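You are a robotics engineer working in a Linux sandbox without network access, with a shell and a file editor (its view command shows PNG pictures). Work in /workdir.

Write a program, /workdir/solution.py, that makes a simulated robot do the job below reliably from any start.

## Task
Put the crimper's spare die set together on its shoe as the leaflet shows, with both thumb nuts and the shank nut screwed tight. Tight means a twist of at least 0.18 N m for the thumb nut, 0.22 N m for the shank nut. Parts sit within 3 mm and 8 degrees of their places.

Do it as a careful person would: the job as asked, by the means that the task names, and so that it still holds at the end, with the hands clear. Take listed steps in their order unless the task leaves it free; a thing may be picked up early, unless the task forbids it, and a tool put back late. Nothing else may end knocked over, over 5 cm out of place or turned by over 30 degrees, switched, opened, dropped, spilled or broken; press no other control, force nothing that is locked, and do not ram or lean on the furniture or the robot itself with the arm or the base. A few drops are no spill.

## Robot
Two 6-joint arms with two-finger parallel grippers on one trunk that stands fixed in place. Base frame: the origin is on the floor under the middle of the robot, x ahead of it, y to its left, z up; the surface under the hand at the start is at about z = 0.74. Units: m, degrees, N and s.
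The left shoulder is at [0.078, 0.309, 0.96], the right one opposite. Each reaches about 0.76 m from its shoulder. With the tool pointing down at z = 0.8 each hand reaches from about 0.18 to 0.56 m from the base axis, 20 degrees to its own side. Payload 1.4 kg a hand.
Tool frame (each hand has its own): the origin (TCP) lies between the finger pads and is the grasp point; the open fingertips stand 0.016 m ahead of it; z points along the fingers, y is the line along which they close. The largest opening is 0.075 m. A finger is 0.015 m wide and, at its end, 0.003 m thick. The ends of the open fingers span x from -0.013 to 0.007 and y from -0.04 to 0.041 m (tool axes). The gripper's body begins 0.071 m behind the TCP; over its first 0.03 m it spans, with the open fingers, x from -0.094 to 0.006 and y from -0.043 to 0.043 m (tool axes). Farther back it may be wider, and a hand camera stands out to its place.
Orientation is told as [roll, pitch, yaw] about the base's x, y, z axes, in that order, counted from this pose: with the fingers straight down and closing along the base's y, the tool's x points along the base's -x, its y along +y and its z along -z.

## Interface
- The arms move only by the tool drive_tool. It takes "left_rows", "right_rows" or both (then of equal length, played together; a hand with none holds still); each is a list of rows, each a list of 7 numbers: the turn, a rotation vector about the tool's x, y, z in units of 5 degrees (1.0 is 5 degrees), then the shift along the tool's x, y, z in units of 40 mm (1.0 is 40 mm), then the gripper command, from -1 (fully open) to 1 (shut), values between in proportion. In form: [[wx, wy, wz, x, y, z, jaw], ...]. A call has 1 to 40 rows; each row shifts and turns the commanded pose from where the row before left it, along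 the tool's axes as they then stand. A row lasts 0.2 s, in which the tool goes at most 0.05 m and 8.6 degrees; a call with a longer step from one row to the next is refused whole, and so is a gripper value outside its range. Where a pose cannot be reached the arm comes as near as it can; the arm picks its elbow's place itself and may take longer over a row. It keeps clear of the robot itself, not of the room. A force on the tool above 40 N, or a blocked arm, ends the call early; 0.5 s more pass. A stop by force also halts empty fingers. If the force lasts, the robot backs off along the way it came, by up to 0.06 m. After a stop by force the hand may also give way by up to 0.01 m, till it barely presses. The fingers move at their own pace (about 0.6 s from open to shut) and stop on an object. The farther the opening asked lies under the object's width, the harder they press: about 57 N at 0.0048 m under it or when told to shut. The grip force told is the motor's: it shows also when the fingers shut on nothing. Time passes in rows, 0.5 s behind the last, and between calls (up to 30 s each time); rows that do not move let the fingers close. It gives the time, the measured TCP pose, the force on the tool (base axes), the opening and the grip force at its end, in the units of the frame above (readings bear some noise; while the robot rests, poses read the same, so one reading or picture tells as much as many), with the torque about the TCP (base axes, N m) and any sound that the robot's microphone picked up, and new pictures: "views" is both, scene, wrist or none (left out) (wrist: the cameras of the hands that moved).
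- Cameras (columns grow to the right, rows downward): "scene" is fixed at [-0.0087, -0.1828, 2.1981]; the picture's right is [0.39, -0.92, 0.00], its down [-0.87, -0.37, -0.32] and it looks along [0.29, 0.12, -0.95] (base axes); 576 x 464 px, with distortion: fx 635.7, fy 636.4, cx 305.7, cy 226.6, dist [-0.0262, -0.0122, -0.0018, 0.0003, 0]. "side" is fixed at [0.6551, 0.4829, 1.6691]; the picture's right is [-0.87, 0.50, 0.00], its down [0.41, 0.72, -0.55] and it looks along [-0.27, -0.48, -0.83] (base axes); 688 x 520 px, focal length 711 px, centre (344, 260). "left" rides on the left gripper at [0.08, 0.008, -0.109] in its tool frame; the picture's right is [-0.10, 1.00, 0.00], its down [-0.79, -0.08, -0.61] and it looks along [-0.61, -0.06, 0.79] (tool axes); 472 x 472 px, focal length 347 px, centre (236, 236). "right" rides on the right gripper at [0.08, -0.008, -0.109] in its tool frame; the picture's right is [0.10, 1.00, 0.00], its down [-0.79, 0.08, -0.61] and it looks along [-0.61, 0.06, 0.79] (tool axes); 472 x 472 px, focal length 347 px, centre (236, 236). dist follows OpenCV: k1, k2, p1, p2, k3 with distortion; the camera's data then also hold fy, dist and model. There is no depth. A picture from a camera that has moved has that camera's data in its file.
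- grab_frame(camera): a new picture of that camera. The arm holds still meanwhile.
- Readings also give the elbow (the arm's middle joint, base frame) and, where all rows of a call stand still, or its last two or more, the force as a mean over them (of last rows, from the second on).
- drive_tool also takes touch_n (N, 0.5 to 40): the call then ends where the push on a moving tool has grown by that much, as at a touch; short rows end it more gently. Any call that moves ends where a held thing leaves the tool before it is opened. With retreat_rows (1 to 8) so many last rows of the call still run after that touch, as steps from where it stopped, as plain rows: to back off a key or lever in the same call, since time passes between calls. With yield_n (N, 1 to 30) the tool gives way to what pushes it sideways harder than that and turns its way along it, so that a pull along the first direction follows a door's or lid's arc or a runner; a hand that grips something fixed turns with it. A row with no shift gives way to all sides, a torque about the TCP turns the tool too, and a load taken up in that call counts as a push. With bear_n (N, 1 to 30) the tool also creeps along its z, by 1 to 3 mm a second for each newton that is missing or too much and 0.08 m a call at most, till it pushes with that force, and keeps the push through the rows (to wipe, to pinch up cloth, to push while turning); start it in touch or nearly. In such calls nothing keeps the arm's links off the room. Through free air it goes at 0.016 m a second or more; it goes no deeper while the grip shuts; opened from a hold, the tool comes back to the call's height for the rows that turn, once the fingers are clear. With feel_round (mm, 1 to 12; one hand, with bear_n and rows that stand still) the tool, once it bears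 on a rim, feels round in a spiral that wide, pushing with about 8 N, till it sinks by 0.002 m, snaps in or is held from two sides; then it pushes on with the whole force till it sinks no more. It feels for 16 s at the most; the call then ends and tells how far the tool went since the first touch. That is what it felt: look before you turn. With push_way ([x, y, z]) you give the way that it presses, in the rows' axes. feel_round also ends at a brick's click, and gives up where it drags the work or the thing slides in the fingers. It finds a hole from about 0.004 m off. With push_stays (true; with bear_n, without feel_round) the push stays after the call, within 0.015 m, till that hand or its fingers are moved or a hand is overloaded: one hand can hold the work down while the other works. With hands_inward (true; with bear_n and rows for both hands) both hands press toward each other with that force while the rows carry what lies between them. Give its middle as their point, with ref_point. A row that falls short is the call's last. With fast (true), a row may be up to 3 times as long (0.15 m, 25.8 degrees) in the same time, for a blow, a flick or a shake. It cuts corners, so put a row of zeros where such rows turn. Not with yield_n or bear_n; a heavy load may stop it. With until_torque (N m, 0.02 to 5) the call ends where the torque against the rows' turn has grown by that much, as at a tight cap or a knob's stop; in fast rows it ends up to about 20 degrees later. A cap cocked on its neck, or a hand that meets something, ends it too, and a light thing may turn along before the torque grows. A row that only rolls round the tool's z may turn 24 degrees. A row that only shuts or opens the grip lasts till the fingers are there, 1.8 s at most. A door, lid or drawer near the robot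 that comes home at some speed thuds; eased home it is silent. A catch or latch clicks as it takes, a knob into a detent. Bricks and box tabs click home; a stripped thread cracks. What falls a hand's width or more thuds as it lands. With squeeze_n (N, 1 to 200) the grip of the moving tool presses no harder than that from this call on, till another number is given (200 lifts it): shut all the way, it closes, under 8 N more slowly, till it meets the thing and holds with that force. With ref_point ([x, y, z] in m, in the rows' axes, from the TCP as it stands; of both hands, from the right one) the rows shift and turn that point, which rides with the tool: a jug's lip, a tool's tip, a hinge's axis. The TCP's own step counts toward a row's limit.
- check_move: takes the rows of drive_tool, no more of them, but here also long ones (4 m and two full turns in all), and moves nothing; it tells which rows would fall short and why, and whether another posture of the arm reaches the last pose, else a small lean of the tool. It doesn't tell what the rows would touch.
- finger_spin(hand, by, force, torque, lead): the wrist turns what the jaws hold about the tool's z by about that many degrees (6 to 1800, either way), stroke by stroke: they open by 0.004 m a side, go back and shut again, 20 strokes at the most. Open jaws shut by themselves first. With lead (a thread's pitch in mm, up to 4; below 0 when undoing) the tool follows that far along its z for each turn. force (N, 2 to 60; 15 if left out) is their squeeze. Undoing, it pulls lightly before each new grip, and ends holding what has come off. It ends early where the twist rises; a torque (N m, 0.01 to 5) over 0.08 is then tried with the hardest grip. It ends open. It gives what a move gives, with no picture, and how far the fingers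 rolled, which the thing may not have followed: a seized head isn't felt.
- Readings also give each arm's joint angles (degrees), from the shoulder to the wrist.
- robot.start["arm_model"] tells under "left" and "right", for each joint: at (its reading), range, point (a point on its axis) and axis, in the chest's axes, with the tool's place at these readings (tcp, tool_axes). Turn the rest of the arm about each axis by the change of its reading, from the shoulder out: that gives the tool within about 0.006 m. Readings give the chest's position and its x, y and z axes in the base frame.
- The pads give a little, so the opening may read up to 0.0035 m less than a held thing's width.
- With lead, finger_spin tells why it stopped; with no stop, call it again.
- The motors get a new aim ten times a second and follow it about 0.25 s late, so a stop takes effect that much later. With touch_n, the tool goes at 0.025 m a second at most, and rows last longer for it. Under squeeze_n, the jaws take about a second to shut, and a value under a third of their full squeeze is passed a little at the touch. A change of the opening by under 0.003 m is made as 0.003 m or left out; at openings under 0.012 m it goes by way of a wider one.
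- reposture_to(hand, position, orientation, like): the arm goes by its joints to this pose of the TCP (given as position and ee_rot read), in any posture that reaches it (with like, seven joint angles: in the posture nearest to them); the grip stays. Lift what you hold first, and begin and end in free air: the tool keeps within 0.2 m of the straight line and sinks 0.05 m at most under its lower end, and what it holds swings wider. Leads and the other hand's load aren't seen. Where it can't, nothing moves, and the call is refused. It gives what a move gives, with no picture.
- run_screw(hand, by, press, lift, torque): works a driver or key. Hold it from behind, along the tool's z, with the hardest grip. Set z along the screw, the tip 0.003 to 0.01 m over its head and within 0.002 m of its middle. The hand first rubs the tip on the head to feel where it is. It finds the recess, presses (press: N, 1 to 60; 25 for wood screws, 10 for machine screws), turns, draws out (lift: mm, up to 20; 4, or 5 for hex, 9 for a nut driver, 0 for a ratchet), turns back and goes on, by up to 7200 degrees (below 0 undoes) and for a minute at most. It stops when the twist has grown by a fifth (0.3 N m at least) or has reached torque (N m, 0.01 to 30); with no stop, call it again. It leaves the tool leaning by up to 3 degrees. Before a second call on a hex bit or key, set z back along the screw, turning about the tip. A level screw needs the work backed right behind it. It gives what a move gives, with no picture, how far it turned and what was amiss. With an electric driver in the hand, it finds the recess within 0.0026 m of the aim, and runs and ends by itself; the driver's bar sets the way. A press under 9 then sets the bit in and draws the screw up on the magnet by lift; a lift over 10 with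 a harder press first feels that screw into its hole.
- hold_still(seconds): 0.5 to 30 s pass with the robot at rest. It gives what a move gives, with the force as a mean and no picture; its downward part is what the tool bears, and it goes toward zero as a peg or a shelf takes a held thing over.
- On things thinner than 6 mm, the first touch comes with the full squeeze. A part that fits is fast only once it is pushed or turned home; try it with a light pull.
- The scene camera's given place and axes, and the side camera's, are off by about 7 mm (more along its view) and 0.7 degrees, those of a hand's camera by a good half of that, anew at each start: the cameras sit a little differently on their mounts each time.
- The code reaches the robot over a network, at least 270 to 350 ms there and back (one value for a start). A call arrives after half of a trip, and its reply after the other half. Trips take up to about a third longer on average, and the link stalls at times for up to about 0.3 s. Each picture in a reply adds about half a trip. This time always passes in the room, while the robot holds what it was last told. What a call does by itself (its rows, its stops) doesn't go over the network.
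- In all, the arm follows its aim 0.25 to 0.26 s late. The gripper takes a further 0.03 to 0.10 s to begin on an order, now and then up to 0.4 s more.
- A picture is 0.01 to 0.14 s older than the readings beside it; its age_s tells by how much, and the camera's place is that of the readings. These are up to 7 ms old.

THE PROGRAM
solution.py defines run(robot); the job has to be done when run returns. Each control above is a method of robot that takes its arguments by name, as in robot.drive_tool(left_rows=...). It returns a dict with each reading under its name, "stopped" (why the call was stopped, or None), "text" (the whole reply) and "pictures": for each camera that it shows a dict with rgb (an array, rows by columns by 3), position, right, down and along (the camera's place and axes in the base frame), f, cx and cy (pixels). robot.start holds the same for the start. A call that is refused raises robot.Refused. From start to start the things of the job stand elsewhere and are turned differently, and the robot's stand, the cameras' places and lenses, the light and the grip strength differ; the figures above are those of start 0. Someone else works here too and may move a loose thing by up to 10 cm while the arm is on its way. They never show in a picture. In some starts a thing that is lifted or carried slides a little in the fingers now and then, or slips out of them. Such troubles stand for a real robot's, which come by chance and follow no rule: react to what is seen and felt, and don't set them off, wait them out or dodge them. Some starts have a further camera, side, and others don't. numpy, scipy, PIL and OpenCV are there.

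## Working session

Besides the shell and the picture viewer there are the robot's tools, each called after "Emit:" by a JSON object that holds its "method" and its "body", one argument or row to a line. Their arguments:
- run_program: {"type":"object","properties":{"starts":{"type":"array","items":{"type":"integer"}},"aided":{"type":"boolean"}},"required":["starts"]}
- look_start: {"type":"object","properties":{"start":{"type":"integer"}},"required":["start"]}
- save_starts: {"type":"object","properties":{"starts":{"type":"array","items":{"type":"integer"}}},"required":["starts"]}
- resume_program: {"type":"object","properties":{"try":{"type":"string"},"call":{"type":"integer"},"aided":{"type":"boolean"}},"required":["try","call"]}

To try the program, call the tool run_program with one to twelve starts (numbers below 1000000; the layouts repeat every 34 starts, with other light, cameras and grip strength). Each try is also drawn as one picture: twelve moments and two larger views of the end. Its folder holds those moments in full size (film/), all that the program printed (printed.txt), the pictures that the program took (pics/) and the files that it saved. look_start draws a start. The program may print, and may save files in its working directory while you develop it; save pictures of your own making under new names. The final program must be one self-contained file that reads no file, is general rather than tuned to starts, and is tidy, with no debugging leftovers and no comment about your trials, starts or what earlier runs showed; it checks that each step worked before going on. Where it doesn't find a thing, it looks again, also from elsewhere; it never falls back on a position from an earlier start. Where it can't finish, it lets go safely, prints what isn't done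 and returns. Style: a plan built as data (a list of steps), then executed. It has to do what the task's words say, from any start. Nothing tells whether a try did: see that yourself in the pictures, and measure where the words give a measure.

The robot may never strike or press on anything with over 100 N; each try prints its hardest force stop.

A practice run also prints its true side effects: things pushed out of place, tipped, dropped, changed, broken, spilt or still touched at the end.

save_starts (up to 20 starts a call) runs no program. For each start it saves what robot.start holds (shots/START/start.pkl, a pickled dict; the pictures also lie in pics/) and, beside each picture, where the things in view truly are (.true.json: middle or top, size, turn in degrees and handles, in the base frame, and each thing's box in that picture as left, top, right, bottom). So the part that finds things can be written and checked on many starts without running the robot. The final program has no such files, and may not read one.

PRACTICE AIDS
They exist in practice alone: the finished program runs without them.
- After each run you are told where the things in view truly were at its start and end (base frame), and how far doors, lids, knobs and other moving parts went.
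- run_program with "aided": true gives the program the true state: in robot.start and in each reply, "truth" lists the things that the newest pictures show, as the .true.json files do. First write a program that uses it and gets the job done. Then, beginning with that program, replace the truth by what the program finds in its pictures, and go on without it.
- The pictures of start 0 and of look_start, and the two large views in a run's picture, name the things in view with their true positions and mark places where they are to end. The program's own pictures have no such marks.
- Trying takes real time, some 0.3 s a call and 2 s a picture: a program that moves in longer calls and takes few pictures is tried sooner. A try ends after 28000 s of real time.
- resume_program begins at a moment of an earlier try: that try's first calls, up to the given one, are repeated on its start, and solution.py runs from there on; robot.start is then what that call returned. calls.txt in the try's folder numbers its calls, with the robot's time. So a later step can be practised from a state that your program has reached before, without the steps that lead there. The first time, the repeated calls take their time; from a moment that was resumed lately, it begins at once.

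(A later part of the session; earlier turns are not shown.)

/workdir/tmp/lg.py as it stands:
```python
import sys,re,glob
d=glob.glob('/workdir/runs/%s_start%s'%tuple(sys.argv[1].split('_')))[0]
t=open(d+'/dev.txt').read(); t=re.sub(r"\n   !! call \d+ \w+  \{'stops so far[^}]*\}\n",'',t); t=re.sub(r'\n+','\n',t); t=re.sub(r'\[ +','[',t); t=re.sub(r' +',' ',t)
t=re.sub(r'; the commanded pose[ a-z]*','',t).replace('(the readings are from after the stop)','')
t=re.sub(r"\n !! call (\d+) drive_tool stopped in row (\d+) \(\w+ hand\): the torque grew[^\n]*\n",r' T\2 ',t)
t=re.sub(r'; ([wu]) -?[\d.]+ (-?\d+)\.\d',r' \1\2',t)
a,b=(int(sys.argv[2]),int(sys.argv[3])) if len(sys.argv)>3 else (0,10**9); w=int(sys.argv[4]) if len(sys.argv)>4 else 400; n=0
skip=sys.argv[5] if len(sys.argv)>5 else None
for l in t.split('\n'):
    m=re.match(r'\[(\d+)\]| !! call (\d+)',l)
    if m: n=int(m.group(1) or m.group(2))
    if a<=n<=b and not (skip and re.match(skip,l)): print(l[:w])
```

Emit:
{"method": "run_program", "body": {
  "starts": [362,363,364,365,366,367,368,369,370,371,372,373],
  "aided": true
}}

```text
start 362: the program ran to its end; ended at 3435 s after 1204 calls; force stops 0; side effects: none; picture: runs/047_start362/film.png
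truly, at the start (base frame, m): die block middle [0.416, 0.094, 0.751], turned 3.0 degrees; die clamp middle [0.466, -0.365, 0.745], turned 42.0 degrees; guide pillar middle [0.541, 0.366, 0.794], turned -89.0 degrees; die spring middle [0.398, 0.23, 0.762], turned -70.0 degrees; die clamp middle [0.409, 0.033, 0.745], turned -48.0 degrees; guide pillar middle [0.543, 0.276, 0.794], turned -89.0 degrees; die spring middle [0.452, 0.181, 0.762], turned 137.0 degrees; strip stop pin middle [0.383, 0.372, 0.753], turned -8.0 degrees; punch plate middle [0.623, -0.111, 0.764], turned -84.0 degrees; curling punch middle [0.417, 0.507, 0.763], turned 95.0 degrees; thumb nut middle [0.611, 0.055, 0.747], turned -175.0 degrees; thumb nut middle [0.448, -0.037, 0.747], turned 40.0 degrees; shank nut middle [0.421, -0.251, 0.765], turned 105.0 degrees; pin holder middle [0.502, 0.32, 0.754], turned -89.0 degrees; die parts board middle [0.472, -0.195, 0.744], turned -90.0 degrees; plate rest middle [0.623, -0.111, 0.747], turned -84.0 degrees
truly, at the end (base frame, m): die block middle [0.537, 0.07, 0.769], turned 90.0 degrees; die clamp middle [0.538, 0.039, 0.769], turned 90.0 degrees; guide pillar middle [0.537, -0.005, 0.79], turned -102.0 degrees; die spring middle [0.537, -0.005, 0.786], turned 45.0 degrees; die clamp middle [0.537, 0.101, 0.769], turned -92.0 degrees; guide pillar middle [0.537, 0.147, 0.79], turned -107.0 degrees; die spring middle [0.537, 0.147, 0.786], turned 163.0 degrees; strip stop pin middle [0.5, 0.07, 0.764], turned 3.0 degrees; punch plate middle [0.537, 0.071, 0.819], turned 90.0 degrees; curling punch middle [0.537, 0.072, 0.815], turned 27.0 degrees; thumb nut middle [0.537, 0.101, 0.787], turned 103.0 degrees; thumb nut middle [0.537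, 0.039, 0.787], turned 24.0 degrees; shank nut middle [0.537, 0.071, 0.848], turned 106.0 degrees
[49] die block in its pocket: the left arm stopped: the held thing was let fall
[113] clamp on the left stud: the left arm stopped: the held thing was let fall
[273] stop pin in the front hole: the left arm stopped: the held thing was let fall
[392] pillar in the left hole: the left arm stopped: the held thing was let fall
[462] pillar in the left hole: the left arm stopped: the held thing was let fall
[685] pillar in the right hole: the left arm stopped: the held thing was let fall
[718] pillar in the right hole: the left arm stopped: the held thing was let fall
[800] spring over the left pillar: the left arm stopped: the held thing was let fall
[860] spring over the right pillar: the left arm stopped: the held thing was let fall
[939] punch plate on the pillars: the right arm stopped: the held thing was let fall
[1076] punch through the boss: the left arm stopped: the held thing was let fall
[1109] shank nut tight on the boss: the left arm stopped: the held thing was let fall
[1164] shank nut tight on the boss: the left arm stopped: the held thing was let fall
cpu 1643

start 363: the program ran to its end; ended at 1522 s after 660 calls; force stops 2, the hardest at 45 N; side effects: none; picture: runs/047_start363/film.png
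truly, at the start (base frame, m): die block middle [0.461, -0.388, 0.751], turned -23.0 degrees; die clamp middle [0.552, -0.415, 0.745], turned 154.0 degrees; guide pillar middle [0.388, 0.326, 0.794], turned -74.0 degrees; die spring middle [0.383, 0.131, 0.762], turned -47.0 degrees; die clamp middle [0.299, -0.142, 0.745], turned 33.0 degrees; guide pillar middle [0.412, 0.24, 0.794], turned -74.0 degrees; die spring middle [0.511, 0.355, 0.762], turned -47.0 degrees; strip stop pin middle [0.506, 0.139, 0.753], turned 50.0 degrees; punch plate middle [0.339, -0.374, 0.755], turned -72.0 degrees; curling punch middle [0.527, 0.255, 0.763], turned -49.0 degrees; thumb nut middle [0.346, 0.045, 0.747], turned -61.0 degrees; thumb nut middle [0.359, -0.04, 0.747], turned 51.0 degrees; shank nut middle [0.366, -0.175, 0.765], turned 54.0 degrees; pin holder middle [0.361, 0.272, 0.754], turned -74.0 degrees; die parts board middle [0.422, -0.245, 0.744], turned -90.0 degrees; plate rest middle [0.567, -0.245, 0.747], turned -90.0 degrees
truly, at the end (base frame, m): die block middle [0.487, 0.02, 0.769], turned -90.0 degrees; die clamp middle [0.487, -0.01, 0.769], turned -90.0 degrees; guide pillar middle [0.488, -0.056, 0.79], turned -37.0 degrees; die spring middle [0.487, 0.096, 0.786], turned -63.0 degrees; die clamp middle [0.487, 0.051, 0.769], turned 90.0 degrees; guide pillar middle [0.487, 0.096, 0.789], turned -136.0 degrees; die spring middle [0.488, -0.056, 0.786], turned 23.0 degrees; strip stop pin middle [0.45, 0.02, 0.764], turned 134.0 degrees; punch plate middle [0.488, 0.02, 0.819], turned 90.0 degrees; curling punch middle [0.488, 0.02, 0.815], turned -124.0 degrees; thumb nut middle [0.487, 0.051, 0.787], turned -147.0 degrees; thumb nut middle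 [0.487, -0.011, 0.787], turned -27.0 degrees; shank nut middle [0.488, 0.02, 0.848], turned -93.0 degrees; pin holder middle [0.361, 0.272, 0.754], turned -74.0 degrees
[113] clamp on the right stud: the right arm stopped: stopped in row 5 (right hand): the held thing left the tool; the commanded pose is now the measured one
[144] clamp on the right stud: the right arm stopped: the held thing was let fall
[204] clamp on the right stud: the clamp is not where it was
[323] stop pin in the front hole: the left arm stopped: the held thing was let fall
[448] spring over the right pillar: the left arm stopped: the held thing was let fall
[609] shank nut tight on the boss: the right arm stopped: the held thing was let fall
[641] shank nut tight on the boss: the left arm stopped: the held thing was let fall
[643] shank nut tight on the boss: the left arm stopped: stopped in row 17 (left hand): the force on the tool passed its limit at 45 N (the readings are from after the stop); the commanded pose is now the measured one
[645] shank nut tight on the boss: the left arm stopped: stopped in row 9 (left hand): the force on the tool passed its limit at 43 N (the readings are from after the stop); the commanded pose is now the measured one
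cpu 548

start 364: the program ran to its end; ended at 2134 s after 809 calls; force stops 0; side effects: none; picture: runs/047_start364/film.png
truly, at the start (base frame, m): die block middle [0.45, -0.444, 0.759], turned 92.0 degrees; die clamp middle [0.37, -0.158, 0.745], turned 76.0 degrees; guide pillar middle [0.409, 0.195, 0.794], turned -99.0 degrees; die spring middle [0.629, 0.268, 0.762], turned -150.0 degrees; die clamp middle [0.352, -0.543, 0.745], turned 40.0 degrees; guide pillar middle [0.395, 0.106, 0.794], turned -99.0 degrees; die spring middle [0.328, -0.004, 0.762], turned 98.0 degrees; strip stop pin middle [0.328, -0.131, 0.753], turned 104.0 degrees; punch plate middle [0.622, -0.41, 0.762], turned -28.0 degrees; curling punch middle [0.526, 0.202, 0.763], turned 17.0 degrees; thumb nut middle [0.574, -0.166, 0.747], turned 138.0 degrees; thumb nut middle [0.321, -0.072, 0.747], turned -30.0 degrees; shank nut middle [0.303, -0.331, 0.757], turned -156.0 degrees; die parts board middle [0.422, -0.345, 0.744], turned -90.0 degrees; pin holder middle [0.362, 0.157, 0.754], turned -99.0 degrees; plate rest middle [0.577, -0.36, 0.747], turned -93.0 degrees
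truly, at the end (base frame, m): die block middle [0.487, -0.08, 0.769], turned 90.0 degrees; die clamp middle [0.488, -0.048, 0.769], turned 90.0 degrees; guide pillar middle [0.488, -0.155, 0.79], turned 170.0 degrees; die clamp middle [0.487, -0.111, 0.769], turned -90.0 degrees; guide pillar middle [0.488, -0.003, 0.79], turned -81.0 degrees; die spring middle [0.488, -0.003, 0.786], turned 115.0 degrees; strip stop pin middle [0.45, -0.08, 0.764], turned 117.0 degrees; punch plate middle [0.488, -0.079, 0.819], turned 90.0 degrees; curling punch middle [0.489, -0.079, 0.815], turned -172.0 degrees; thumb nut middle [0.487, -0.049, 0.787], turned 35.0 degrees; thumb nut middle [0.487, -0.111, 0.787], turned -167.0 degrees; shank nut middle [0.488, -0.079, 0.848], turned 119.0 degrees; die parts board middle [0.422, -0.345, 0.744], turned -90.0 degrees
[50] die block in its pocket: the right arm stopped: the held thing was let fall
[79] die block in its pocket: the right arm stopped: the held thing was let fall
[144] clamp on the left stud: the right arm stopped: the held thing was let fall
[192] clamp on the left stud: the clamp is not between the fingers
[197] clamp on the left stud: the clamp is not where it was
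[251] clamp on the right stud: the right arm stopped: the held thing was let fall
[339] thumb nut tight on the right stud: the right arm stopped: the held thing was let fall
[449] pillar in the right hole: the right arm stopped: the held thing was let fall
[612] punch through the boss: the left arm stopped: the held thing was let fall
[677] punch through the boss: the right arm stopped: the held thing was let fall
[798] shank nut tight on the boss: the right arm stopped: the held thing was let fall
[800] shank nut tight on the boss: the right arm stopped: stopped in row 9 (right hand): the held thing left the tool; the commanded pose is now the measured one
cpu 1010

start 365: the program ran to its end; ended at 1580 s after 692 calls; force stops 0; side effects: none; picture: runs/047_start365/film.png
truly, at the start (base frame, m): die block middle [0.443, -0.228, 0.759], turned 46.0 degrees; die clamp middle [0.71, -0.247, 0.745], turned -157.0 degrees; guide pillar middle [0.502, 0.344, 0.794], turned -93.0 degrees; die spring middle [0.35, 0.285, 0.762], turned -138.0 degrees; die clamp middle [0.552, -0.439, 0.745], turned -117.0 degrees; guide pillar middle [0.497, 0.254, 0.794], turned -93.0 degrees; die spring middle [0.429, -0.077, 0.762], turned -11.0 degrees; strip stop pin middle [0.662, 0.022, 0.753], turned 40.0 degrees; punch plate middle [0.572, -0.262, 0.764], turned -96.0 degrees; curling punch middle [0.602, 0.347, 0.763], turned 141.0 degrees; thumb nut middle [0.608, 0.081, 0.747], turned -22.0 degrees; thumb nut middle [0.615, -0.108, 0.747], turned 76.0 degrees; shank nut middle [0.502, -0.323, 0.765], turned -84.0 degrees; pin holder middle [0.46, 0.302, 0.754], turned -93.0 degrees; die parts board middle [0.462, -0.242, 0.744], turned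 -79.0 degrees
truly, at the end (base frame, m): die block middle [0.537, 0.02, 0.769], turned 90.0 degrees; die clamp middle [0.537, 0.051, 0.769], turned -90.0 degrees; guide pillar middle [0.538, -0.056, 0.79], turned -101.0 degrees; die spring middle [0.538, -0.057, 0.786], turned 148.0 degrees; die clamp middle [0.537, -0.011, 0.769], turned 89.0 degrees; guide pillar middle [0.538, 0.096, 0.79], turned -56.0 degrees; die spring middle [0.538, 0.095, 0.786], turned 117.0 degrees; strip stop pin middle [0.5, 0.02, 0.764], turned 129.0 degrees; punch plate middle [0.539, 0.02, 0.819], turned -90.0 degrees; curling punch middle [0.538, 0.02, 0.815], turned 139.0 degrees; thumb nut middle [0.537, 0.051, 0.787], turned -129.0 degrees; thumb nut middle [0.537, -0.011, 0.787], turned 104.0 degrees; shank nut middle [0.539, 0.02, 0.848], turned -124.0 degrees
[141] clamp on the right stud: the right arm stopped: the held thing was let fall
[171] clamp on the right stud: the right arm stopped: the held thing was let fall
[227] thumb nut tight on the left stud: the left arm stopped: the held thing was let fall
[324] stop pin in the front hole: the left arm stopped: the held thing was let fall
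[368] stop pin in the front hole: the left arm stopped: the held thing was let fall
[442] pillar in the left hole: the left arm stopped: the held thing was let fall
[472] pillar in the right hole: the left arm stopped: the held thing was let fall
[614] punch plate on the pillars: the left arm stopped: the held thing was let fall
cpu 507

start 366: the program ran to its end; ended at 2126 s after 857 calls; force stops 0; side effects: none; picture: runs/047_start366/film.png
truly, at the start (base frame, m): die block middle [0.404, 0.042, 0.751], turned 94.0 degrees; die clamp middle [0.596, 0.271, 0.745], turned 135.0 degrees; guide pillar middle [0.464, 0.409, 0.794], turned -63.0 degrees; die spring middle [0.403, 0.495, 0.762], turned 57.0 degrees; die clamp middle [0.706, -0.191, 0.745], turned 54.0 degrees; guide pillar middle [0.505, 0.328, 0.794], turned -63.0 degrees; die spring middle [0.646, 0.124, 0.762], turned 104.0 degrees; strip stop pin middle [0.573, 0.49, 0.753], turned -120.0 degrees; punch plate middle [0.565, -0.008, 0.757], turned -153.0 degrees; curling punch middle [0.417, 0.146, 0.763], turned 62.0 degrees; thumb nut middle [0.361, -0.167, 0.747], turned 131.0 degrees; thumb nut middle [0.356, -0.265, 0.747], turned -42.0 degrees; shank nut middle [0.596, 0.121, 0.757], turned 91.0 degrees; die parts board middle [0.497, -0.129, 0.744], turned -84.0 degrees; pin holder middle [0.449, 0.351, 0.754], turned -63.0 degrees; plate rest middle [0.617, -0.145, 0.747], turned -90.0 degrees
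truly, at the end (base frame, m): die block middle [0.537, 0.12, 0.769], turned 90.0 degrees; die clamp middle [0.537, 0.152, 0.769], turned 90.0 degrees; guide pillar middle [0.537, 0.044, 0.79], turned -138.0 degrees; die spring middle [0.537, 0.045, 0.786], turned -45.0 degrees; die clamp middle [0.537, 0.09, 0.769], turned -90.0 degrees; guide pillar middle [0.537, 0.196, 0.789], turned -179.0 degrees; die spring middle [0.537, 0.197, 0.786], turned 76.0 degrees; strip stop pin middle [0.5, 0.12, 0.764], turned -177.0 degrees; punch plate middle [0.537, 0.121, 0.819], turned -90.0 degrees; curling punch middle [0.538, 0.121, 0.815], turned -131.0 degrees; thumb nut middle [0.537, 0.151, 0.787], turned 101.0 degrees; shank nut middle [0.537, 0.121, 0.848], turned -121.0 degrees
[54] making room: the left arm stopped: the held thing was let fall
[88] die block in its pocket: the left arm stopped: the held thing was let fall
[90] die block in its pocket: the left arm stopped: stopped in row 6 (left hand): the held thing left the tool; the commanded pose is now the measured one
[299] stop pin in the front hole: the left arm stopped: the held thing was let fall
[385] stop pin in the front hole: the left arm stopped: stopped in row 14 (left hand): the held thing left the tool; the commanded pose is now the measured one
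[527] spring over the left pillar: the left arm stopped: the held thing was let fall
[596] spring over the right pillar: the left arm stopped: the held thing was let fall
[670] punch plate on the pillars: the left arm stopped: the held thing was let fall
[807] punch through the boss: the left arm stopped: the held thing was let fall
cpu 774

start 367: the program ran to its end; ended at 1577 s after 675 calls; force stops 0; side effects: none; picture: runs/047_start367/film.png
truly, at the start (base frame, m): die block middle [0.324, -0.391, 0.757], turned -77.0 degrees; die clamp middle [0.562, -0.506, 0.745], turned 75.0 degrees; guide pillar middle [0.51, 0.272, 0.794], turned -111.0 degrees; die spring middle [0.587, 0.038, 0.762], turned 68.0 degrees; die clamp middle [0.383, -0.23, 0.753], turned 113.0 degrees; guide pillar middle [0.479, 0.187, 0.794], turned -111.0 degrees; die spring middle [0.329, -0.022, 0.762], turned -95.0 degrees; strip stop pin middle [0.416, 0.076, 0.753], turned 73.0 degrees; punch plate middle [0.632, -0.342, 0.761], turned -40.0 degrees; curling punch middle [0.684, 0.348, 0.763], turned -121.0 degrees; thumb nut middle [0.358, 0.043, 0.747], turned 15.0 degrees; thumb nut middle [0.333, -0.111, 0.747], turned -6.0 degrees; shank nut middle [0.529, -0.157, 0.757], turned -168.0 degrees; pin holder middle [0.457, 0.243, 0.754], turned -111.0 degrees; die parts board middle [0.39, -0.286, 0.744], turned -103.0 degrees; plate rest middle [0.574, -0.295, 0.747], turned -80.0 degrees
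truly, at the end (base frame, m): die block middle [0.487, -0.03, 0.769], turned 90.0 degrees; die clamp middle [0.487, -0.061, 0.769], turned -90.0 degrees; guide pillar middle [0.487, 0.046, 0.79], turned 148.0 degrees; die spring middle [0.486, 0.046, 0.786], turned 40.0 degrees; die clamp middle [0.487, 0.001, 0.769], turned -90.0 degrees; guide pillar middle [0.487, -0.106, 0.79], turned -146.0 degrees; die spring middle [0.486, -0.106, 0.786], turned 61.0 degrees; strip stop pin middle [0.451, -0.03, 0.764], turned 104.0 degrees; punch plate middle [0.487, -0.031, 0.819], turned 90.0 degrees; curling punch middle [0.487, -0.031, 0.815], turned 156.0 degrees; thumb nut middle [0.487, 0.001, 0.787], turned -15.0 degrees; thumb nut middle [0.487, -0.061, 0.787], turned 38.0 degrees; shank nut middle [0.487, -0.031, 0.848], turned 60.0 degrees
[50] die block in its pocket: the right arm stopped: the held thing was let fall
[159] die block in its pocket: the die block is not where it was
[399] pillar in the left hole: the left arm stopped: the held thing was let fall
[526] spring over the right pillar: the right arm stopped: the held thing was let fall
cpu 608

start 368: the program ran to its end; ended at 1349 s after 618 calls; force stops 0; side effects: none; picture: runs/047_start368/film.png
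truly, at the start (base frame, m): die block middle [0.249, -0.316, 0.751], turned -73.0 degrees; die clamp middle [0.537, -0.289, 0.745], turned 57.0 degrees; guide pillar middle [0.521, 0.387, 0.794], turned -86.0 degrees; die spring middle [0.531, 0.068, 0.762], turned -175.0 degrees; die clamp middle [0.438, -0.193, 0.753], turned 18.0 degrees; guide pillar middle [0.528, 0.298, 0.794], turned -86.0 degrees; die spring middle [0.262, 0.285, 0.762], turned -31.0 degrees; strip stop pin middle [0.364, -0.01, 0.753], turned -7.0 degrees; punch plate middle [0.537, -0.066, 0.759], turned -92.0 degrees; curling punch middle [0.551, 0.221, 0.763], turned 7.0 degrees; thumb nut middle [0.313, -0.051, 0.747], turned -77.0 degrees; thumb nut middle [0.339, -0.207, 0.755], turned -10.0 degrees; shank nut middle [0.279, 0.005, 0.757], turned -3.0 degrees; pin holder middle [0.485, 0.34, 0.754], turned -86.0 degrees; die parts board middle [0.372, -0.195, 0.744], turned -90.0 degrees; plate rest middle [0.528, -0.17, 0.747], turned -97.0 degrees
truly, at the end (base frame, m): die block middle [0.437, 0.07, 0.769], turned -90.0 degrees; die clamp middle [0.437, 0.04, 0.769], turned 90.0 degrees; guide pillar middle [0.437, -0.006, 0.79], turned -102.0 degrees; die spring middle [0.437, 0.146, 0.786], turned -117.0 degrees; die clamp middle [0.436, 0.101, 0.769], turned 89.0 degrees; guide pillar middle [0.437, 0.146, 0.79], turned -90.0 degrees; die spring middle [0.437, -0.006, 0.786], turned -179.0 degrees; strip stop pin middle [0.4, 0.07, 0.764], turned -11.0 degrees; punch plate middle [0.436, 0.071, 0.819], turned -90.0 degrees; curling punch middle [0.436, 0.071, 0.815], turned 2.0 degrees; thumb nut middle [0.437, 0.101, 0.787], turned 35.0 degrees; thumb nut middle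 [0.437, 0.039, 0.787], turned 124.0 degrees; shank nut middle [0.436, 0.071, 0.848], turned 59.0 degrees
[71] die block in its pocket: the right arm stopped: the held thing was let fall
[196] thumb nut tight on the left stud: the left arm stopped: the held thing was let fall
[392] spring over the left pillar: the left arm stopped: the held thing was let fall
[462] punch plate on the pillars: the right arm stopped: the held thing was let fall
[527] punch through the boss: the left arm stopped: the held thing was let fall
[551] shank nut tight on the boss: the left arm stopped: the held thing was let fall
cpu 497

start 369: the program ran to its end; ended at 1868 s after 831 calls; force stops 0; side effects: none; picture: runs/047_start369/film.png
truly, at the start (base frame, m): die block middle [0.342, -0.045, 0.751], turned -156.0 degrees; die clamp middle [0.429, -0.217, 0.753], turned -79.0 degrees; guide pillar middle [0.395, 0.278, 0.794], turned -97.0 degrees; die spring middle [0.475, 0.401, 0.762], turned -138.0 degrees; die clamp middle [0.262, -0.365, 0.745], turned -132.0 degrees; guide pillar middle [0.384, 0.189, 0.794], turned -97.0 degrees; die spring middle [0.487, 0.229, 0.762], turned 52.0 degrees; strip stop pin middle [0.625, 0.287, 0.753], turned -139.0 degrees; punch plate middle [0.276, -0.028, 0.75], turned -92.0 degrees; curling punch middle [0.338, 0.103, 0.763], turned 145.0 degrees; thumb nut middle [0.351, 0.057, 0.747], turned -9.0 degrees; thumb nut middle [0.535, 0.017, 0.747], turned -5.0 degrees; shank nut middle [0.272, -0.158, 0.757], turned 87.0 degrees; pin holder middle [0.35, 0.238, 0.754], turned -97.0 degrees; die parts board middle [0.372, -0.245, 0.744], turned -90.0 degrees; plate rest middle [0.517, -0.245, 0.747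], turned -90.0 degrees
truly, at the end (base frame, m): die block middle [0.437, 0.021, 0.769], turned -90.0 degrees; die clamp middle [0.437, 0.052, 0.769], turned 90.0 degrees; guide pillar middle [0.437, -0.056, 0.789], turned -120.0 degrees; die clamp middle [0.437, -0.011, 0.769], turned 90.0 degrees; guide pillar middle [0.437, 0.096, 0.789], turned -46.0 degrees; die spring middle [0.437, -0.056, 0.786], turned -44.0 degrees; strip stop pin middle [0.4, 0.02, 0.764], turned -66.0 degrees; punch plate middle [0.437, 0.02, 0.819], turned -90.0 degrees; curling punch middle [0.437, 0.02, 0.815], turned 133.0 degrees; thumb nut middle [0.437, 0.051, 0.787], turned -14.0 degrees; thumb nut middle [0.437, -0.011, 0.787], turned -88.0 degrees; shank nut middle [0.437, 0.02, 0.848], turned -132.0 degrees
[97] clamp on the left stud: the right arm stopped: the held thing was let fall
[151] clamp on the right stud: the right arm stopped: the held thing was let fall
[228] thumb nut tight on the right stud: the left arm stopped: the held thing was let fall
[254] thumb nut tight on the right stud: the right arm stopped: the held thing was let fall
[337] thumb nut tight on the right stud: the right arm stopped: the held thing was let fall
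[387] thumb nut tight on the right stud: the left arm stopped: the held thing was let fall
[417] thumb nut tight on the right stud: the thumb nut has slipped
[473] stop pin in the front hole: the left arm stopped: the held thing was let fall
[618] spring over the left pillar: the left arm stopped: the held thing was let fall
[643] spring over the left pillar: the spring has slipped
[678] spring over the left pillar: the left arm stopped: the held thing was let fall
cpu 593

start 370: the program ran to its end; ended at 3384 s after 1253 calls; force stops 0; side effects: none; picture: runs/047_start370/film.png
truly, at the start (base frame, m): die block middle [0.427, 0.012, 0.751], turned -163.0 degrees; die clamp middle [0.726, -0.227, 0.745], turned 14.0 degrees; guide pillar middle [0.437, 0.29, 0.794], turned -86.0 degrees; die spring middle [0.52, 0.173, 0.762], turned -73.0 degrees; die clamp middle [0.481, -0.358, 0.752], turned 84.0 degrees; guide pillar middle [0.443, 0.2, 0.794], turned -86.0 degrees; die spring middle [0.487, 0.377, 0.762], turned -28.0 degrees; strip stop pin middle [0.631, 0.365, 0.753], turned 26.0 degrees; punch plate middle [0.605, -0.22, 0.764], turned 88.0 degrees; curling punch middle [0.335, 0.036, 0.763], turned -53.0 degrees; thumb nut middle [0.348, -0.239, 0.747], turned -145.0 degrees; thumb nut middle [0.516, -0.204, 0.755], turned 88.0 degrees; shank nut middle [0.547, -0.124, 0.756], turned -57.0 degrees; die parts board middle [0.471, -0.249, 0.744], turned -93.0 degrees; pin holder middle [0.4, 0.243, 0.754], turned -86.0 degrees
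truly, at the end (base frame, m): die block middle [0.537, 0.02, 0.769], turned -90.0 degrees; die clamp middle [0.537, 0.052, 0.769], turned 90.0 degrees; guide pillar middle [0.538, -0.056, 0.79], turned -101.0 degrees; die spring middle [0.537, 0.096, 0.786], turned 72.0 degrees; die clamp middle [0.537, -0.011, 0.769], turned -90.0 degrees; guide pillar middle [0.537, 0.096, 0.79], turned -79.0 degrees; die spring middle [0.538, -0.056, 0.786], turned 153.0 degrees; strip stop pin middle [0.5, 0.02, 0.764], turned 75.0 degrees; punch plate middle [0.538, 0.021, 0.819], turned 90.0 degrees; curling punch middle [0.538, 0.021, 0.815], turned 77.0 degrees; thumb nut middle [0.537, -0.011, 0.787], turned -15.0 degrees; thumb nut middle [0.537, 0.051, 0.787], turned 66.0 degrees; shank nut middle [0.538, 0.021, 0.848], turned -170.0 degrees
[115] clamp on the left stud: the right arm stopped: the held thing was let fall
[130] clamp on the left stud: the clamp is not where it was
[179] clamp on the left stud: the right arm stopped: the held thing was let fall
[301] thumb nut tight on the left stud: the right arm stopped: the held thing was let fall
[385] thumb nut tight on the left stud: the left arm stopped: the held thing was let fall
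[452] thumb nut tight on the right stud: the left arm stopped: the held thing was let fall
[526] stop pin in the front hole: the left arm stopped: the held thing was let fall
[597] pillar in the left hole: the left arm stopped: the held thing was let fall
[630] pillar in the right hole: the left arm stopped: the held thing was let fall
[659] pillar in the right hole: the right arm stopped: the held thing was let fall
[708] pillar in the right hole: the right arm stopped: stopped in row 5 (right hand): the held thing left the tool; the commanded pose is now the measured one
[791] spring over the left pillar: the left arm stopped: stopped in row 6 (left hand): the held thing left the tool; the commanded pose is now the measured one
[822] spring over the left pillar: the left arm stopped: the held thing was let fall
[846] spring over the right pillar: the left arm stopped: the held thing was let fall
[909] punch plate on the pillars: the right arm stopped: stopped in row 2 (right hand): the held thing left the tool; the commanded pose is now the measured one
[1008] punch through the boss: the right arm stopped: the held thing was let fall
[1085] punch through the boss: the right arm stopped: stopped in row 5 (right hand): the held thing left the tool; the commanded pose is now the measured one
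[1106] punch through the boss: the left arm stopped: stopped in row 5 (left hand): the held thing left the tool; the commanded pose is now the measured one
[1134] punch through the boss: the punch has slipped
[1167] punch through the boss: the punch has slipped
cpu 1370

start 371: the program ran to its end; ended at 2628 s after 552 calls; force stops 0; side effects: none; picture: runs/047_start371/film.png
truly, at the start (base frame, m): die block middle [0.355, -0.352, 0.751], turned -75.0 degrees; die clamp middle [0.291, -0.153, 0.745], turned -7.0 degrees; guide pillar middle [0.54, 0.378, 0.794], turned -89.0 degrees; die spring middle [0.341, 0.103, 0.762], turned -175.0 degrees; die clamp middle [0.576, 0.022, 0.745], turned -31.0 degrees; guide pillar middle [0.543, 0.288, 0.794], turned -89.0 degrees; die spring middle [0.295, 0.323, 0.762], turned -16.0 degrees; strip stop pin middle [0.355, 0.038, 0.753], turned 134.0 degrees; punch plate middle [0.512, -0.371, 0.758], turned -121.0 degrees; curling punch middle [0.709, 0.348, 0.763], turned 178.0 degrees; thumb nut middle [0.667, -0.215, 0.747], turned -133.0 degrees; thumb nut middle [0.372, -0.195, 0.755], turned 101.0 degrees; shank nut middle [0.324, -0.083, 0.757], turned -180.0 degrees; die parts board middle [0.422, -0.195, 0.744], turned -90.0 degrees; plate rest middle [0.551, -0.248, 0.747], turned -98.0 degrees; pin holder middle [0.501, 0.332, 0.754], turned -89.0 degrees
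truly, at the end (base frame, m): die block middle [0.487, 0.07, 0.769], turned 89.0 degrees; die clamp middle [0.488, 0.039, 0.769], turned -89.0 degrees; guide pillar middle [0.54, 0.378, 0.794], turned -89.0 degrees; die spring middle [0.341, 0.103, 0.762], turned -175.0 degrees; die clamp middle [0.487, 0.101, 0.769], turned -91.0 degrees; guide pillar middle [0.543, 0.288, 0.794], turned -89.0 degrees; die spring middle [0.295, 0.323, 0.762], turned -16.0 degrees; strip stop pin middle [0.355, 0.038, 0.753], turned 134.0 degrees; punch plate middle [0.512, -0.371, 0.758], turned -121.0 degrees; curling punch middle [0.709, 0.348, 0.763], turned 178.0 degrees; thumb nut middle [0.667, -0.215, 0.747], turned -133.0 degrees; thumb nut middle [0.374, -0.192, 0.755], turned 96.0 degrees; shank nut middle [0.324, -0.083, 0.757], turned -180.0 degrees
[184] die block in its pocket: the right arm stopped: the held thing was let fall
[249] clamp on the left stud: the left arm stopped: the held thing was let fall
[484] thumb nut tight on the left stud: the left arm stopped: stopped in row 5 (left hand): the held thing left the tool; the commanded pose is now the measured one
[497] thumb nut tight on the left stud: the thumb nut can be neither taken nor pushed
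[505] thumb nut tight on the left stud: the thumb nut can be neither taken nor pushed
[513] thumb nut tight on the left stud: the thumb nut can be neither taken nor pushed
[521] thumb nut tight on the left stud: the thumb nut can be neither taken nor pushed
[529] thumb nut tight on the left stud: the thumb nut can be neither taken nor pushed
[537] thumb nut tight on the left stud: the thumb nut can be neither taken nor pushed
[545] thumb nut tight on the left stud: the thumb nut can be neither taken nor pushed
[549] Stopped, because the thumb nut can be neither taken nor pushed.  Not done: thumb nut tight on the left stud; thumb nut tight on the right stud; stop pin in the front hole; pillar in the left hole; pillar in the right hole; spring over the left pillar; spring over the right pillar; punch plate on the pillars; punch through the boss; shank nut tight on the boss.
cpu 2574

start 372: the program ran to its end; ended at 1698 s after 777 calls; force stops 0; side effects: none; picture: runs/047_start372/film.png
truly, at the start (base frame, m): die block middle [0.268, -0.415, 0.756], turned 94.0 degrees; die clamp middle [0.292, -0.127, 0.745], turned 72.0 degrees; guide pillar middle [0.361, 0.285, 0.794], turned -94.0 degrees; die spring middle [0.533, 0.157, 0.762], turned -11.0 degrees; die clamp middle [0.636, -0.274, 0.745], turned -169.0 degrees; guide pillar middle [0.354, 0.195, 0.794], turned -94.0 degrees; die spring middle [0.579, 0.365, 0.762], turned -26.0 degrees; strip stop pin middle [0.398, 0.349, 0.753], turned -25.0 degrees; punch plate middle [0.509, -0.236, 0.764], turned 88.0 degrees; curling punch middle [0.281, -0.058, 0.763], turned -10.0 degrees; thumb nut middle [0.338, -0.019, 0.747], turned 172.0 degrees; thumb nut middle [0.242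, -0.261, 0.747], turned 38.0 degrees; shank nut middle [0.493, -0.416, 0.757], turned -179.0 degrees; die parts board middle [0.358, -0.305, 0.744], turned -90.0 degrees; pin holder middle [0.317, 0.243, 0.754], turned -94.0 degrees; plate rest middle [0.534, -0.26, 0.747], turned -90.0 degrees
truly, at the end (base frame, m): die block middle [0.437, -0.03, 0.769], turned -90.0 degrees; die clamp middle [0.437, 0.001, 0.769], turned -89.0 degrees; guide pillar middle [0.437, -0.106, 0.79], turned 147.0 degrees; die spring middle [0.437, 0.046, 0.786], turned -1.0 degrees; die clamp middle [0.437, -0.061, 0.769], turned 90.0 degrees; guide pillar middle [0.437, 0.046, 0.79], turned -78.0 degrees; strip stop pin middle [0.4, -0.03, 0.764], turned -60.0 degrees; punch plate middle [0.437, -0.029, 0.819], turned 90.0 degrees; curling punch middle [0.436, -0.03, 0.815], turned -56.0 degrees; thumb nut middle [0.437, 0.001, 0.787], turned -135.0 degrees; thumb nut middle [0.437, -0.061, 0.787], turned -57.0 degrees; shank nut middle [0.437, -0.029, 0.848], turned 138.0 degrees; die parts board middle [0.358, -0.305, 0.744], turned -90.0 degrees; pin holder middle [0.317, 0.243, 0.754], turned -94.0 degrees
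[55] die block in its pocket: the right arm stopped: stopped in row 3 (right hand): the held thing left the tool; the commanded pose is now the measured one
[120] clamp on the left stud: the left arm stopped: the held thing was let fall
[208] clamp on the right stud: the right arm stopped: the held thing was let fall
[236] clamp on the right stud: the right arm stopped: the held thing was let fall
[319] thumb nut tight on the right stud: the right arm stopped: the held thing was let fall
[381] pillar in the left hole: the left arm stopped: the held thing was let fall
[434] spring over the left pillar: the left arm stopped: the held thing was let fall
[463] spring over the left pillar: the spring is not between the fingers
[520] spring over the right pillar: the left arm stopped: the held thing was let fall
[602] punch plate on the pillars: the right arm stopped: the held thing was let fall
cpu 443

start 373: the program ran to its end; ended at 1519 s after 695 calls; force stops 0; side effects: none; picture: runs/047_start373/film.png
truly, at the start (base frame, m): die block middle [0.346, -0.327, 0.751], turned -132.0 degrees; die clamp middle [0.478, -0.405, 0.751], turned 179.0 degrees; guide pillar middle [0.517, 0.316, 0.794], turned -76.0 degrees; die spring middle [0.449, 0.08, 0.762], turned -72.0 degrees; die clamp middle [0.59, -0.468, 0.745], turned -41.0 degrees; guide pillar middle [0.538, 0.229, 0.794], turned -76.0 degrees; die spring middle [0.757, 0.319, 0.762], turned 66.0 degrees; strip stop pin middle [0.403, -0.156, 0.753], turned -78.0 degrees; punch plate middle [0.591, -0.272, 0.764], turned 94.0 degrees; curling punch middle [0.613, 0.213, 0.763], turned 5.0 degrees; thumb nut middle [0.471, -0.145, 0.747], turned 160.0 degrees; thumb nut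 middle [0.44, 0.018, 0.747], turned -159.0 degrees; shank nut middle [0.358, -0.163, 0.757], turned 35.0 degrees; pin holder middle [0.489, 0.263, 0.754], turned -76.0 degrees; die parts board middle [0.472, -0.295, 0.744], turned -90.0 degrees; plate rest middle [0.616, -0.283, 0.747], turned -78.0 degrees
truly, at the end (base frame, m): die block middle [0.537, -0.03, 0.769], turned -91.0 degrees; die clamp middle [0.537, 0.001, 0.769], turned -91.0 degrees; guide pillar middle [0.537, -0.106, 0.79], turned -146.0 degrees; die spring middle [0.537, 0.047, 0.786], turned 68.0 degrees; die clamp middle [0.537, -0.062, 0.769], turned 90.0 degrees; guide pillar middle [0.537, 0.046, 0.79], turned -96.0 degrees; die spring middle [0.537, -0.105, 0.786], turned -143.0 degrees; strip stop pin middle [0.5, -0.03, 0.764], turned -13.0 degrees; punch plate middle [0.538, -0.03, 0.819], turned 90.0 degrees; curling punch middle [0.538, -0.031, 0.815], turned 5.0 degrees; thumb nut middle [0.537, -0.061, 0.787], turned 178.0 degrees; thumb nut middle [0.537, 0.001, 0.787], turned -143.0 degrees; shank nut middle [0.538, -0.03, 0.848], turned -105.0 degrees
[266] stop pin in the front hole: the right arm stopped: the held thing was let fall
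[386] spring over the left pillar: the left arm stopped: the held thing was let fall
[521] spring over the right pillar: the spring does not go in
[549] spring over the right pillar: the right arm stopped: the held thing was let fall
cpu 447
```

```bash
cd /workdir; python tmp/lg.py 047_371 0 520 230 '^\[\d+\] (extra|weak)' | cut -c1-230 | head -70; echo; python tmp/lg.py 047_363 605 660 260 '^\[\d+\] (extra|weak)'
```

```text
[5] FOUND shoe 0.79/0.79 at [0.48, 0.062, 0.753] tilt 0 
[5] FOUND leaflet 0.75/0.75 at [0.724, 0.036, 0.872] tilt 0 
[5] FOUND board 0.90/0.90 at [0.427, -0.201, 0.744] tilt 0 
[5] FOUND holder 0.84/0.84 at [0.508, 0.324, 0.754] tilt 0 
[5] FOUND carton 0.85/0.85 at [0.741, -0.458, 0.77] tilt 0 
[5] FOUND punch plate 0.76/0.76 at [0.517, -0.379, 0.757] tilt 6 
[5] FOUND rest 0.71/0.71 at [0.556, -0.255, 0.747] tilt 0 
[18] FOUND die block 0.73/0.73 at [0.355, -0.353, 0.751] tilt 0 
[20] FOUND thumb nut 0.83/0.83 at [0.668, -0.216, 0.747] tilt 0 
[22] FOUND shank nut 0.65/0.65 at [0.325, -0.083, 0.758] tilt 92 
[22] FOUND thumb nut 0.75/0.75 at [0.374, -0.194, 0.75] tilt 5 
[24] FOUND clamp 0.78/0.78 at [0.291, -0.153, 0.745] tilt 0 
[26] FOUND clamp 0.74/0.74 at [0.576, 0.02, 0.745] tilt 0 
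[28] FOUND spring 0.70/0.70 at [0.341, 0.103, 0.762] tilt 0 
[28] FOUND stop pin 0.70/0.70 at [0.355, 0.037, 0.754] tilt 0 
[31] FOUND pillar 0.69/0.69 at [0.543, 0.287, 0.795] tilt 0 (at); 
[31] FOUND pillar 0.63/0.63 at [0.541, 0.376, 0.794] tilt 0 (at); 
[33] FOUND spring 0.76/0.76 at [0.297, 0.323, 0.761] tilt 1 sits 443.2 -18.1 15.3; 
[170] t=805 PICK die block right via tilt -0 cost 0.1 opening 42.0; 
[182] place via cost 0.2 drop 0 width 23.8 slid [-1.5 0.2 0.2 -0.4 -0.6 -0.3]; 
[184] t=837 DROP die block [0.31 -0.01 0.78] width 0.0; 
[184] die block in its pocket: the right arm stopped: the held thing was let fall
[189] FOUND die block 0.73/0.73 at [0.315, -0.018, 0.749] tilt 0 (at); sits 191.9 -20.3 89.0; 
[191] t=868 PICK die block left direct tilt 10 cost 0.4 opening 42.0; 
[205] place direct cost 1.1 drop 0 width 23.8 slid [-2.1 0. -0.3 -0.2 -0.8 -0.1]; over [-0.5 -0.3 6.7 0.4 0.2 -0.1]; in 0 -0.9; sits 0.3 -0.3 0.5; 
[217] done: die block in its pocket
sits 119.5 -24.3 58.6; 
[220] t=920 PICK clamp left direct tilt 30 cost 2.3 opening 46.0; 
[236] place direct cost 2.2 drop 0 width 27.2 slid [1.2 -0. -1. -0.2 1.4 -0.2]; over [-0.7 0.1 20.4 0.5 0.2 -0.2]; in 0 17.8; 
[249] t=967 DROP clamp [0.49 0.1 0.78] width 15.0; 
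[249] clamp on the left stud: the left arm stopped: the held thing was let fall
[287] FOUND clamp 0.54/0.78 at [0.496, 0.105, 0.777] tilt 89 sits 7.3 12.8 89.4; 
[291] FOUND clamp 0.78/0.78 at [0.495, 0.105, 0.777] tilt 90 (at); sits 6.6 13.5 89.8; 
SHOVE clamp left [495.4 104.8 777.5] by [-82.7 -30.1 0. ] cost 2.8; 
[339] FOUND clamp 0.62/0.80 at [0.486, 0.11, 0.778] tilt 90 sits 6.2 13.6 105.7; 
[342] t=1756 PICK clamp left via tilt 5 cost 0.4 opening 54.0; 
[354] place via cost 0.1 drop 0 width 35.7 slid [-0.4 -0.1 -0.2 -0.3 -1. 0.1]; over [-1.5 -0.3 3.4 -0. -0.1 0.2]; in 0 -0.1; sits 208.9 -10.0 105.3; 
[368] t=1830 PICK clamp right via tilt -35 cost 1.9 opening 54.0; 
[380] place via cost 0.0 drop 0 width 35.3 slid [0.5 0.1 0.7 -0.3 0.8 0.4]; over [0.7 -0.1 0.6 -3.5 2.5 0.2]; 
[390] FORGOT clamp; 
[393] FOUND clamp 0.78/0.78 at [0.304, -0.017, 0.745] tilt 0 sits 216.7 -24.1 45.4; 
[395] t=1910 PICK clamp left direct tilt -0 cost 1.2 opening 46.0; 
[410] place direct cost 2.2 drop 8 width 27.4 slid [2. -0.1 0.2 0.3 0.6 -0.3]; over [-0.4 0.3 21.2 0.5 -0.2 -0.3]; in 0 17.1; in 0 17.0; in 2 17.1; in 3.5 17.3; over [-1.1 0.9 18.5 -1.9 -0.7 0.2]; in 0 9.1; in 0 3.4; sits 0.5 -1.2
[437] done: clamp on the left stud
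sits 276.4 -24.8 82.6; 
[440] t=1989 PICK clamp left direct tilt 15 cost 2.8 opening 46.0; 
[453] place direct cost 1.4 drop 8 width 27.0 slid [0.9 -0.1 -0.5 -0.1 0.7 -0.1]; over [0.1 0. 18.3 0.2 -0.4 -0.2]; in 0 17.7; in 2 8.1; sits 0.5 -0.5 0.8; 
[468] done: clamp on the right stud
sits 317.9 -26.1 0.4; 
[471] t=2050 PICK thumb nut left direct tilt 30 cost 1.9 opening 42.6; 
 !! call 484 drive_tool stopped in row 5 (left hand): the held thing left the tool{}
[484] thumb nut tight on the left stud: the left arm stopped: stopped in row 5 (left hand): the held thing left the tool
[491] FOUND thumb nut 0.91/0.91 at [0.375, -0.192, 0.748] tilt 0 (at); sits 312.0 -33.1 0.4; 
[495] FOUND thumb nut 0.92/0.92 at [0.375, -0.192, 0.747] tilt 0 (at); sits 311.9 -33.6 0.4; 
[497] thumb nut tight on the left stud: the thumb nut can be neither taken nor pushed
sits 311.9 -33.8 0.4; 
[503] FOUND thumb nut 0.93/0.93 at [0.375, -0.191, 0.747] tilt 0 (at); sits 311.5 -34.2 0.3; 
[505] thumb nut tight on the left stud: the thumb nut can be neither taken nor pushed
sits 311.5 -34.5 0.3; 
[511] FOUND thumb nut 0.93/0.93 at [0.376, -0.191, 0.746] tilt 0 (at); sits 311.4 -34.8 0.3; 
[513] thumb nut tight on the left stud: the thumb nut can be neither taken nor pushed
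sits 311.4 -35.0 0.3; 
[519] FOUND thumb nut 0.94/0.94 at [0.376, -0.191, 0.746] tilt 0 (at); sits 311.1 -35.2 0.3; 

[609] t=1380 DROP shank nut [0.48 0.02 0.87] width 14.9; 
[609] shank nut tight on the boss: the right arm stopped: the held thing was let fall
in 0 16.5; in 0 5.5; in 0 4.9; in 0 4.8; 
[620] FOUND shank nut 0.71/0.71 at [0.296, -0.113, 0.757] tilt 92 sits 244.7 -63.1 93.0; 
[622] t=1407 PICK shank nut left direct tilt 52 cost 2.0 opening 52.0; 
[637] place direct cost 3.5 drop 6 width 32.8 slid [0.8 0.1 0.6 0.2 -0.2 -0.2]; 
[641] t=1476 DROP shank nut [0.48 0.02 0.88] width 14.7; 
[641] shank nut tight on the boss: the left arm stopped: the held thing was let fall
 !! call 643 drive_tool stopped in row 17 (left hand): the force on the tool passed its limit at 45 N (the reading {}
[643] shank nut tight on the boss: the left arm stopped: stopped in row 17 (left hand): the force on the tool passed its limit at 45 N 
 !! call 645 drive_tool stopped in row 9 (left hand): the force on the tool passed its limit at 43 N (the readings {}
[645] shank nut tight on the boss: the left arm stopped: stopped in row 9 (left hand): the force on the tool passed its limit at 43 N 
[657] FOUND shank nut 0.80/0.80 at [0.48, 0.017, 0.846] tilt 0 (at); sits 2.6 3.6 0.2; sits 2.6 3.6 0.2; 
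[657] done: shank nut tight on the boss
```

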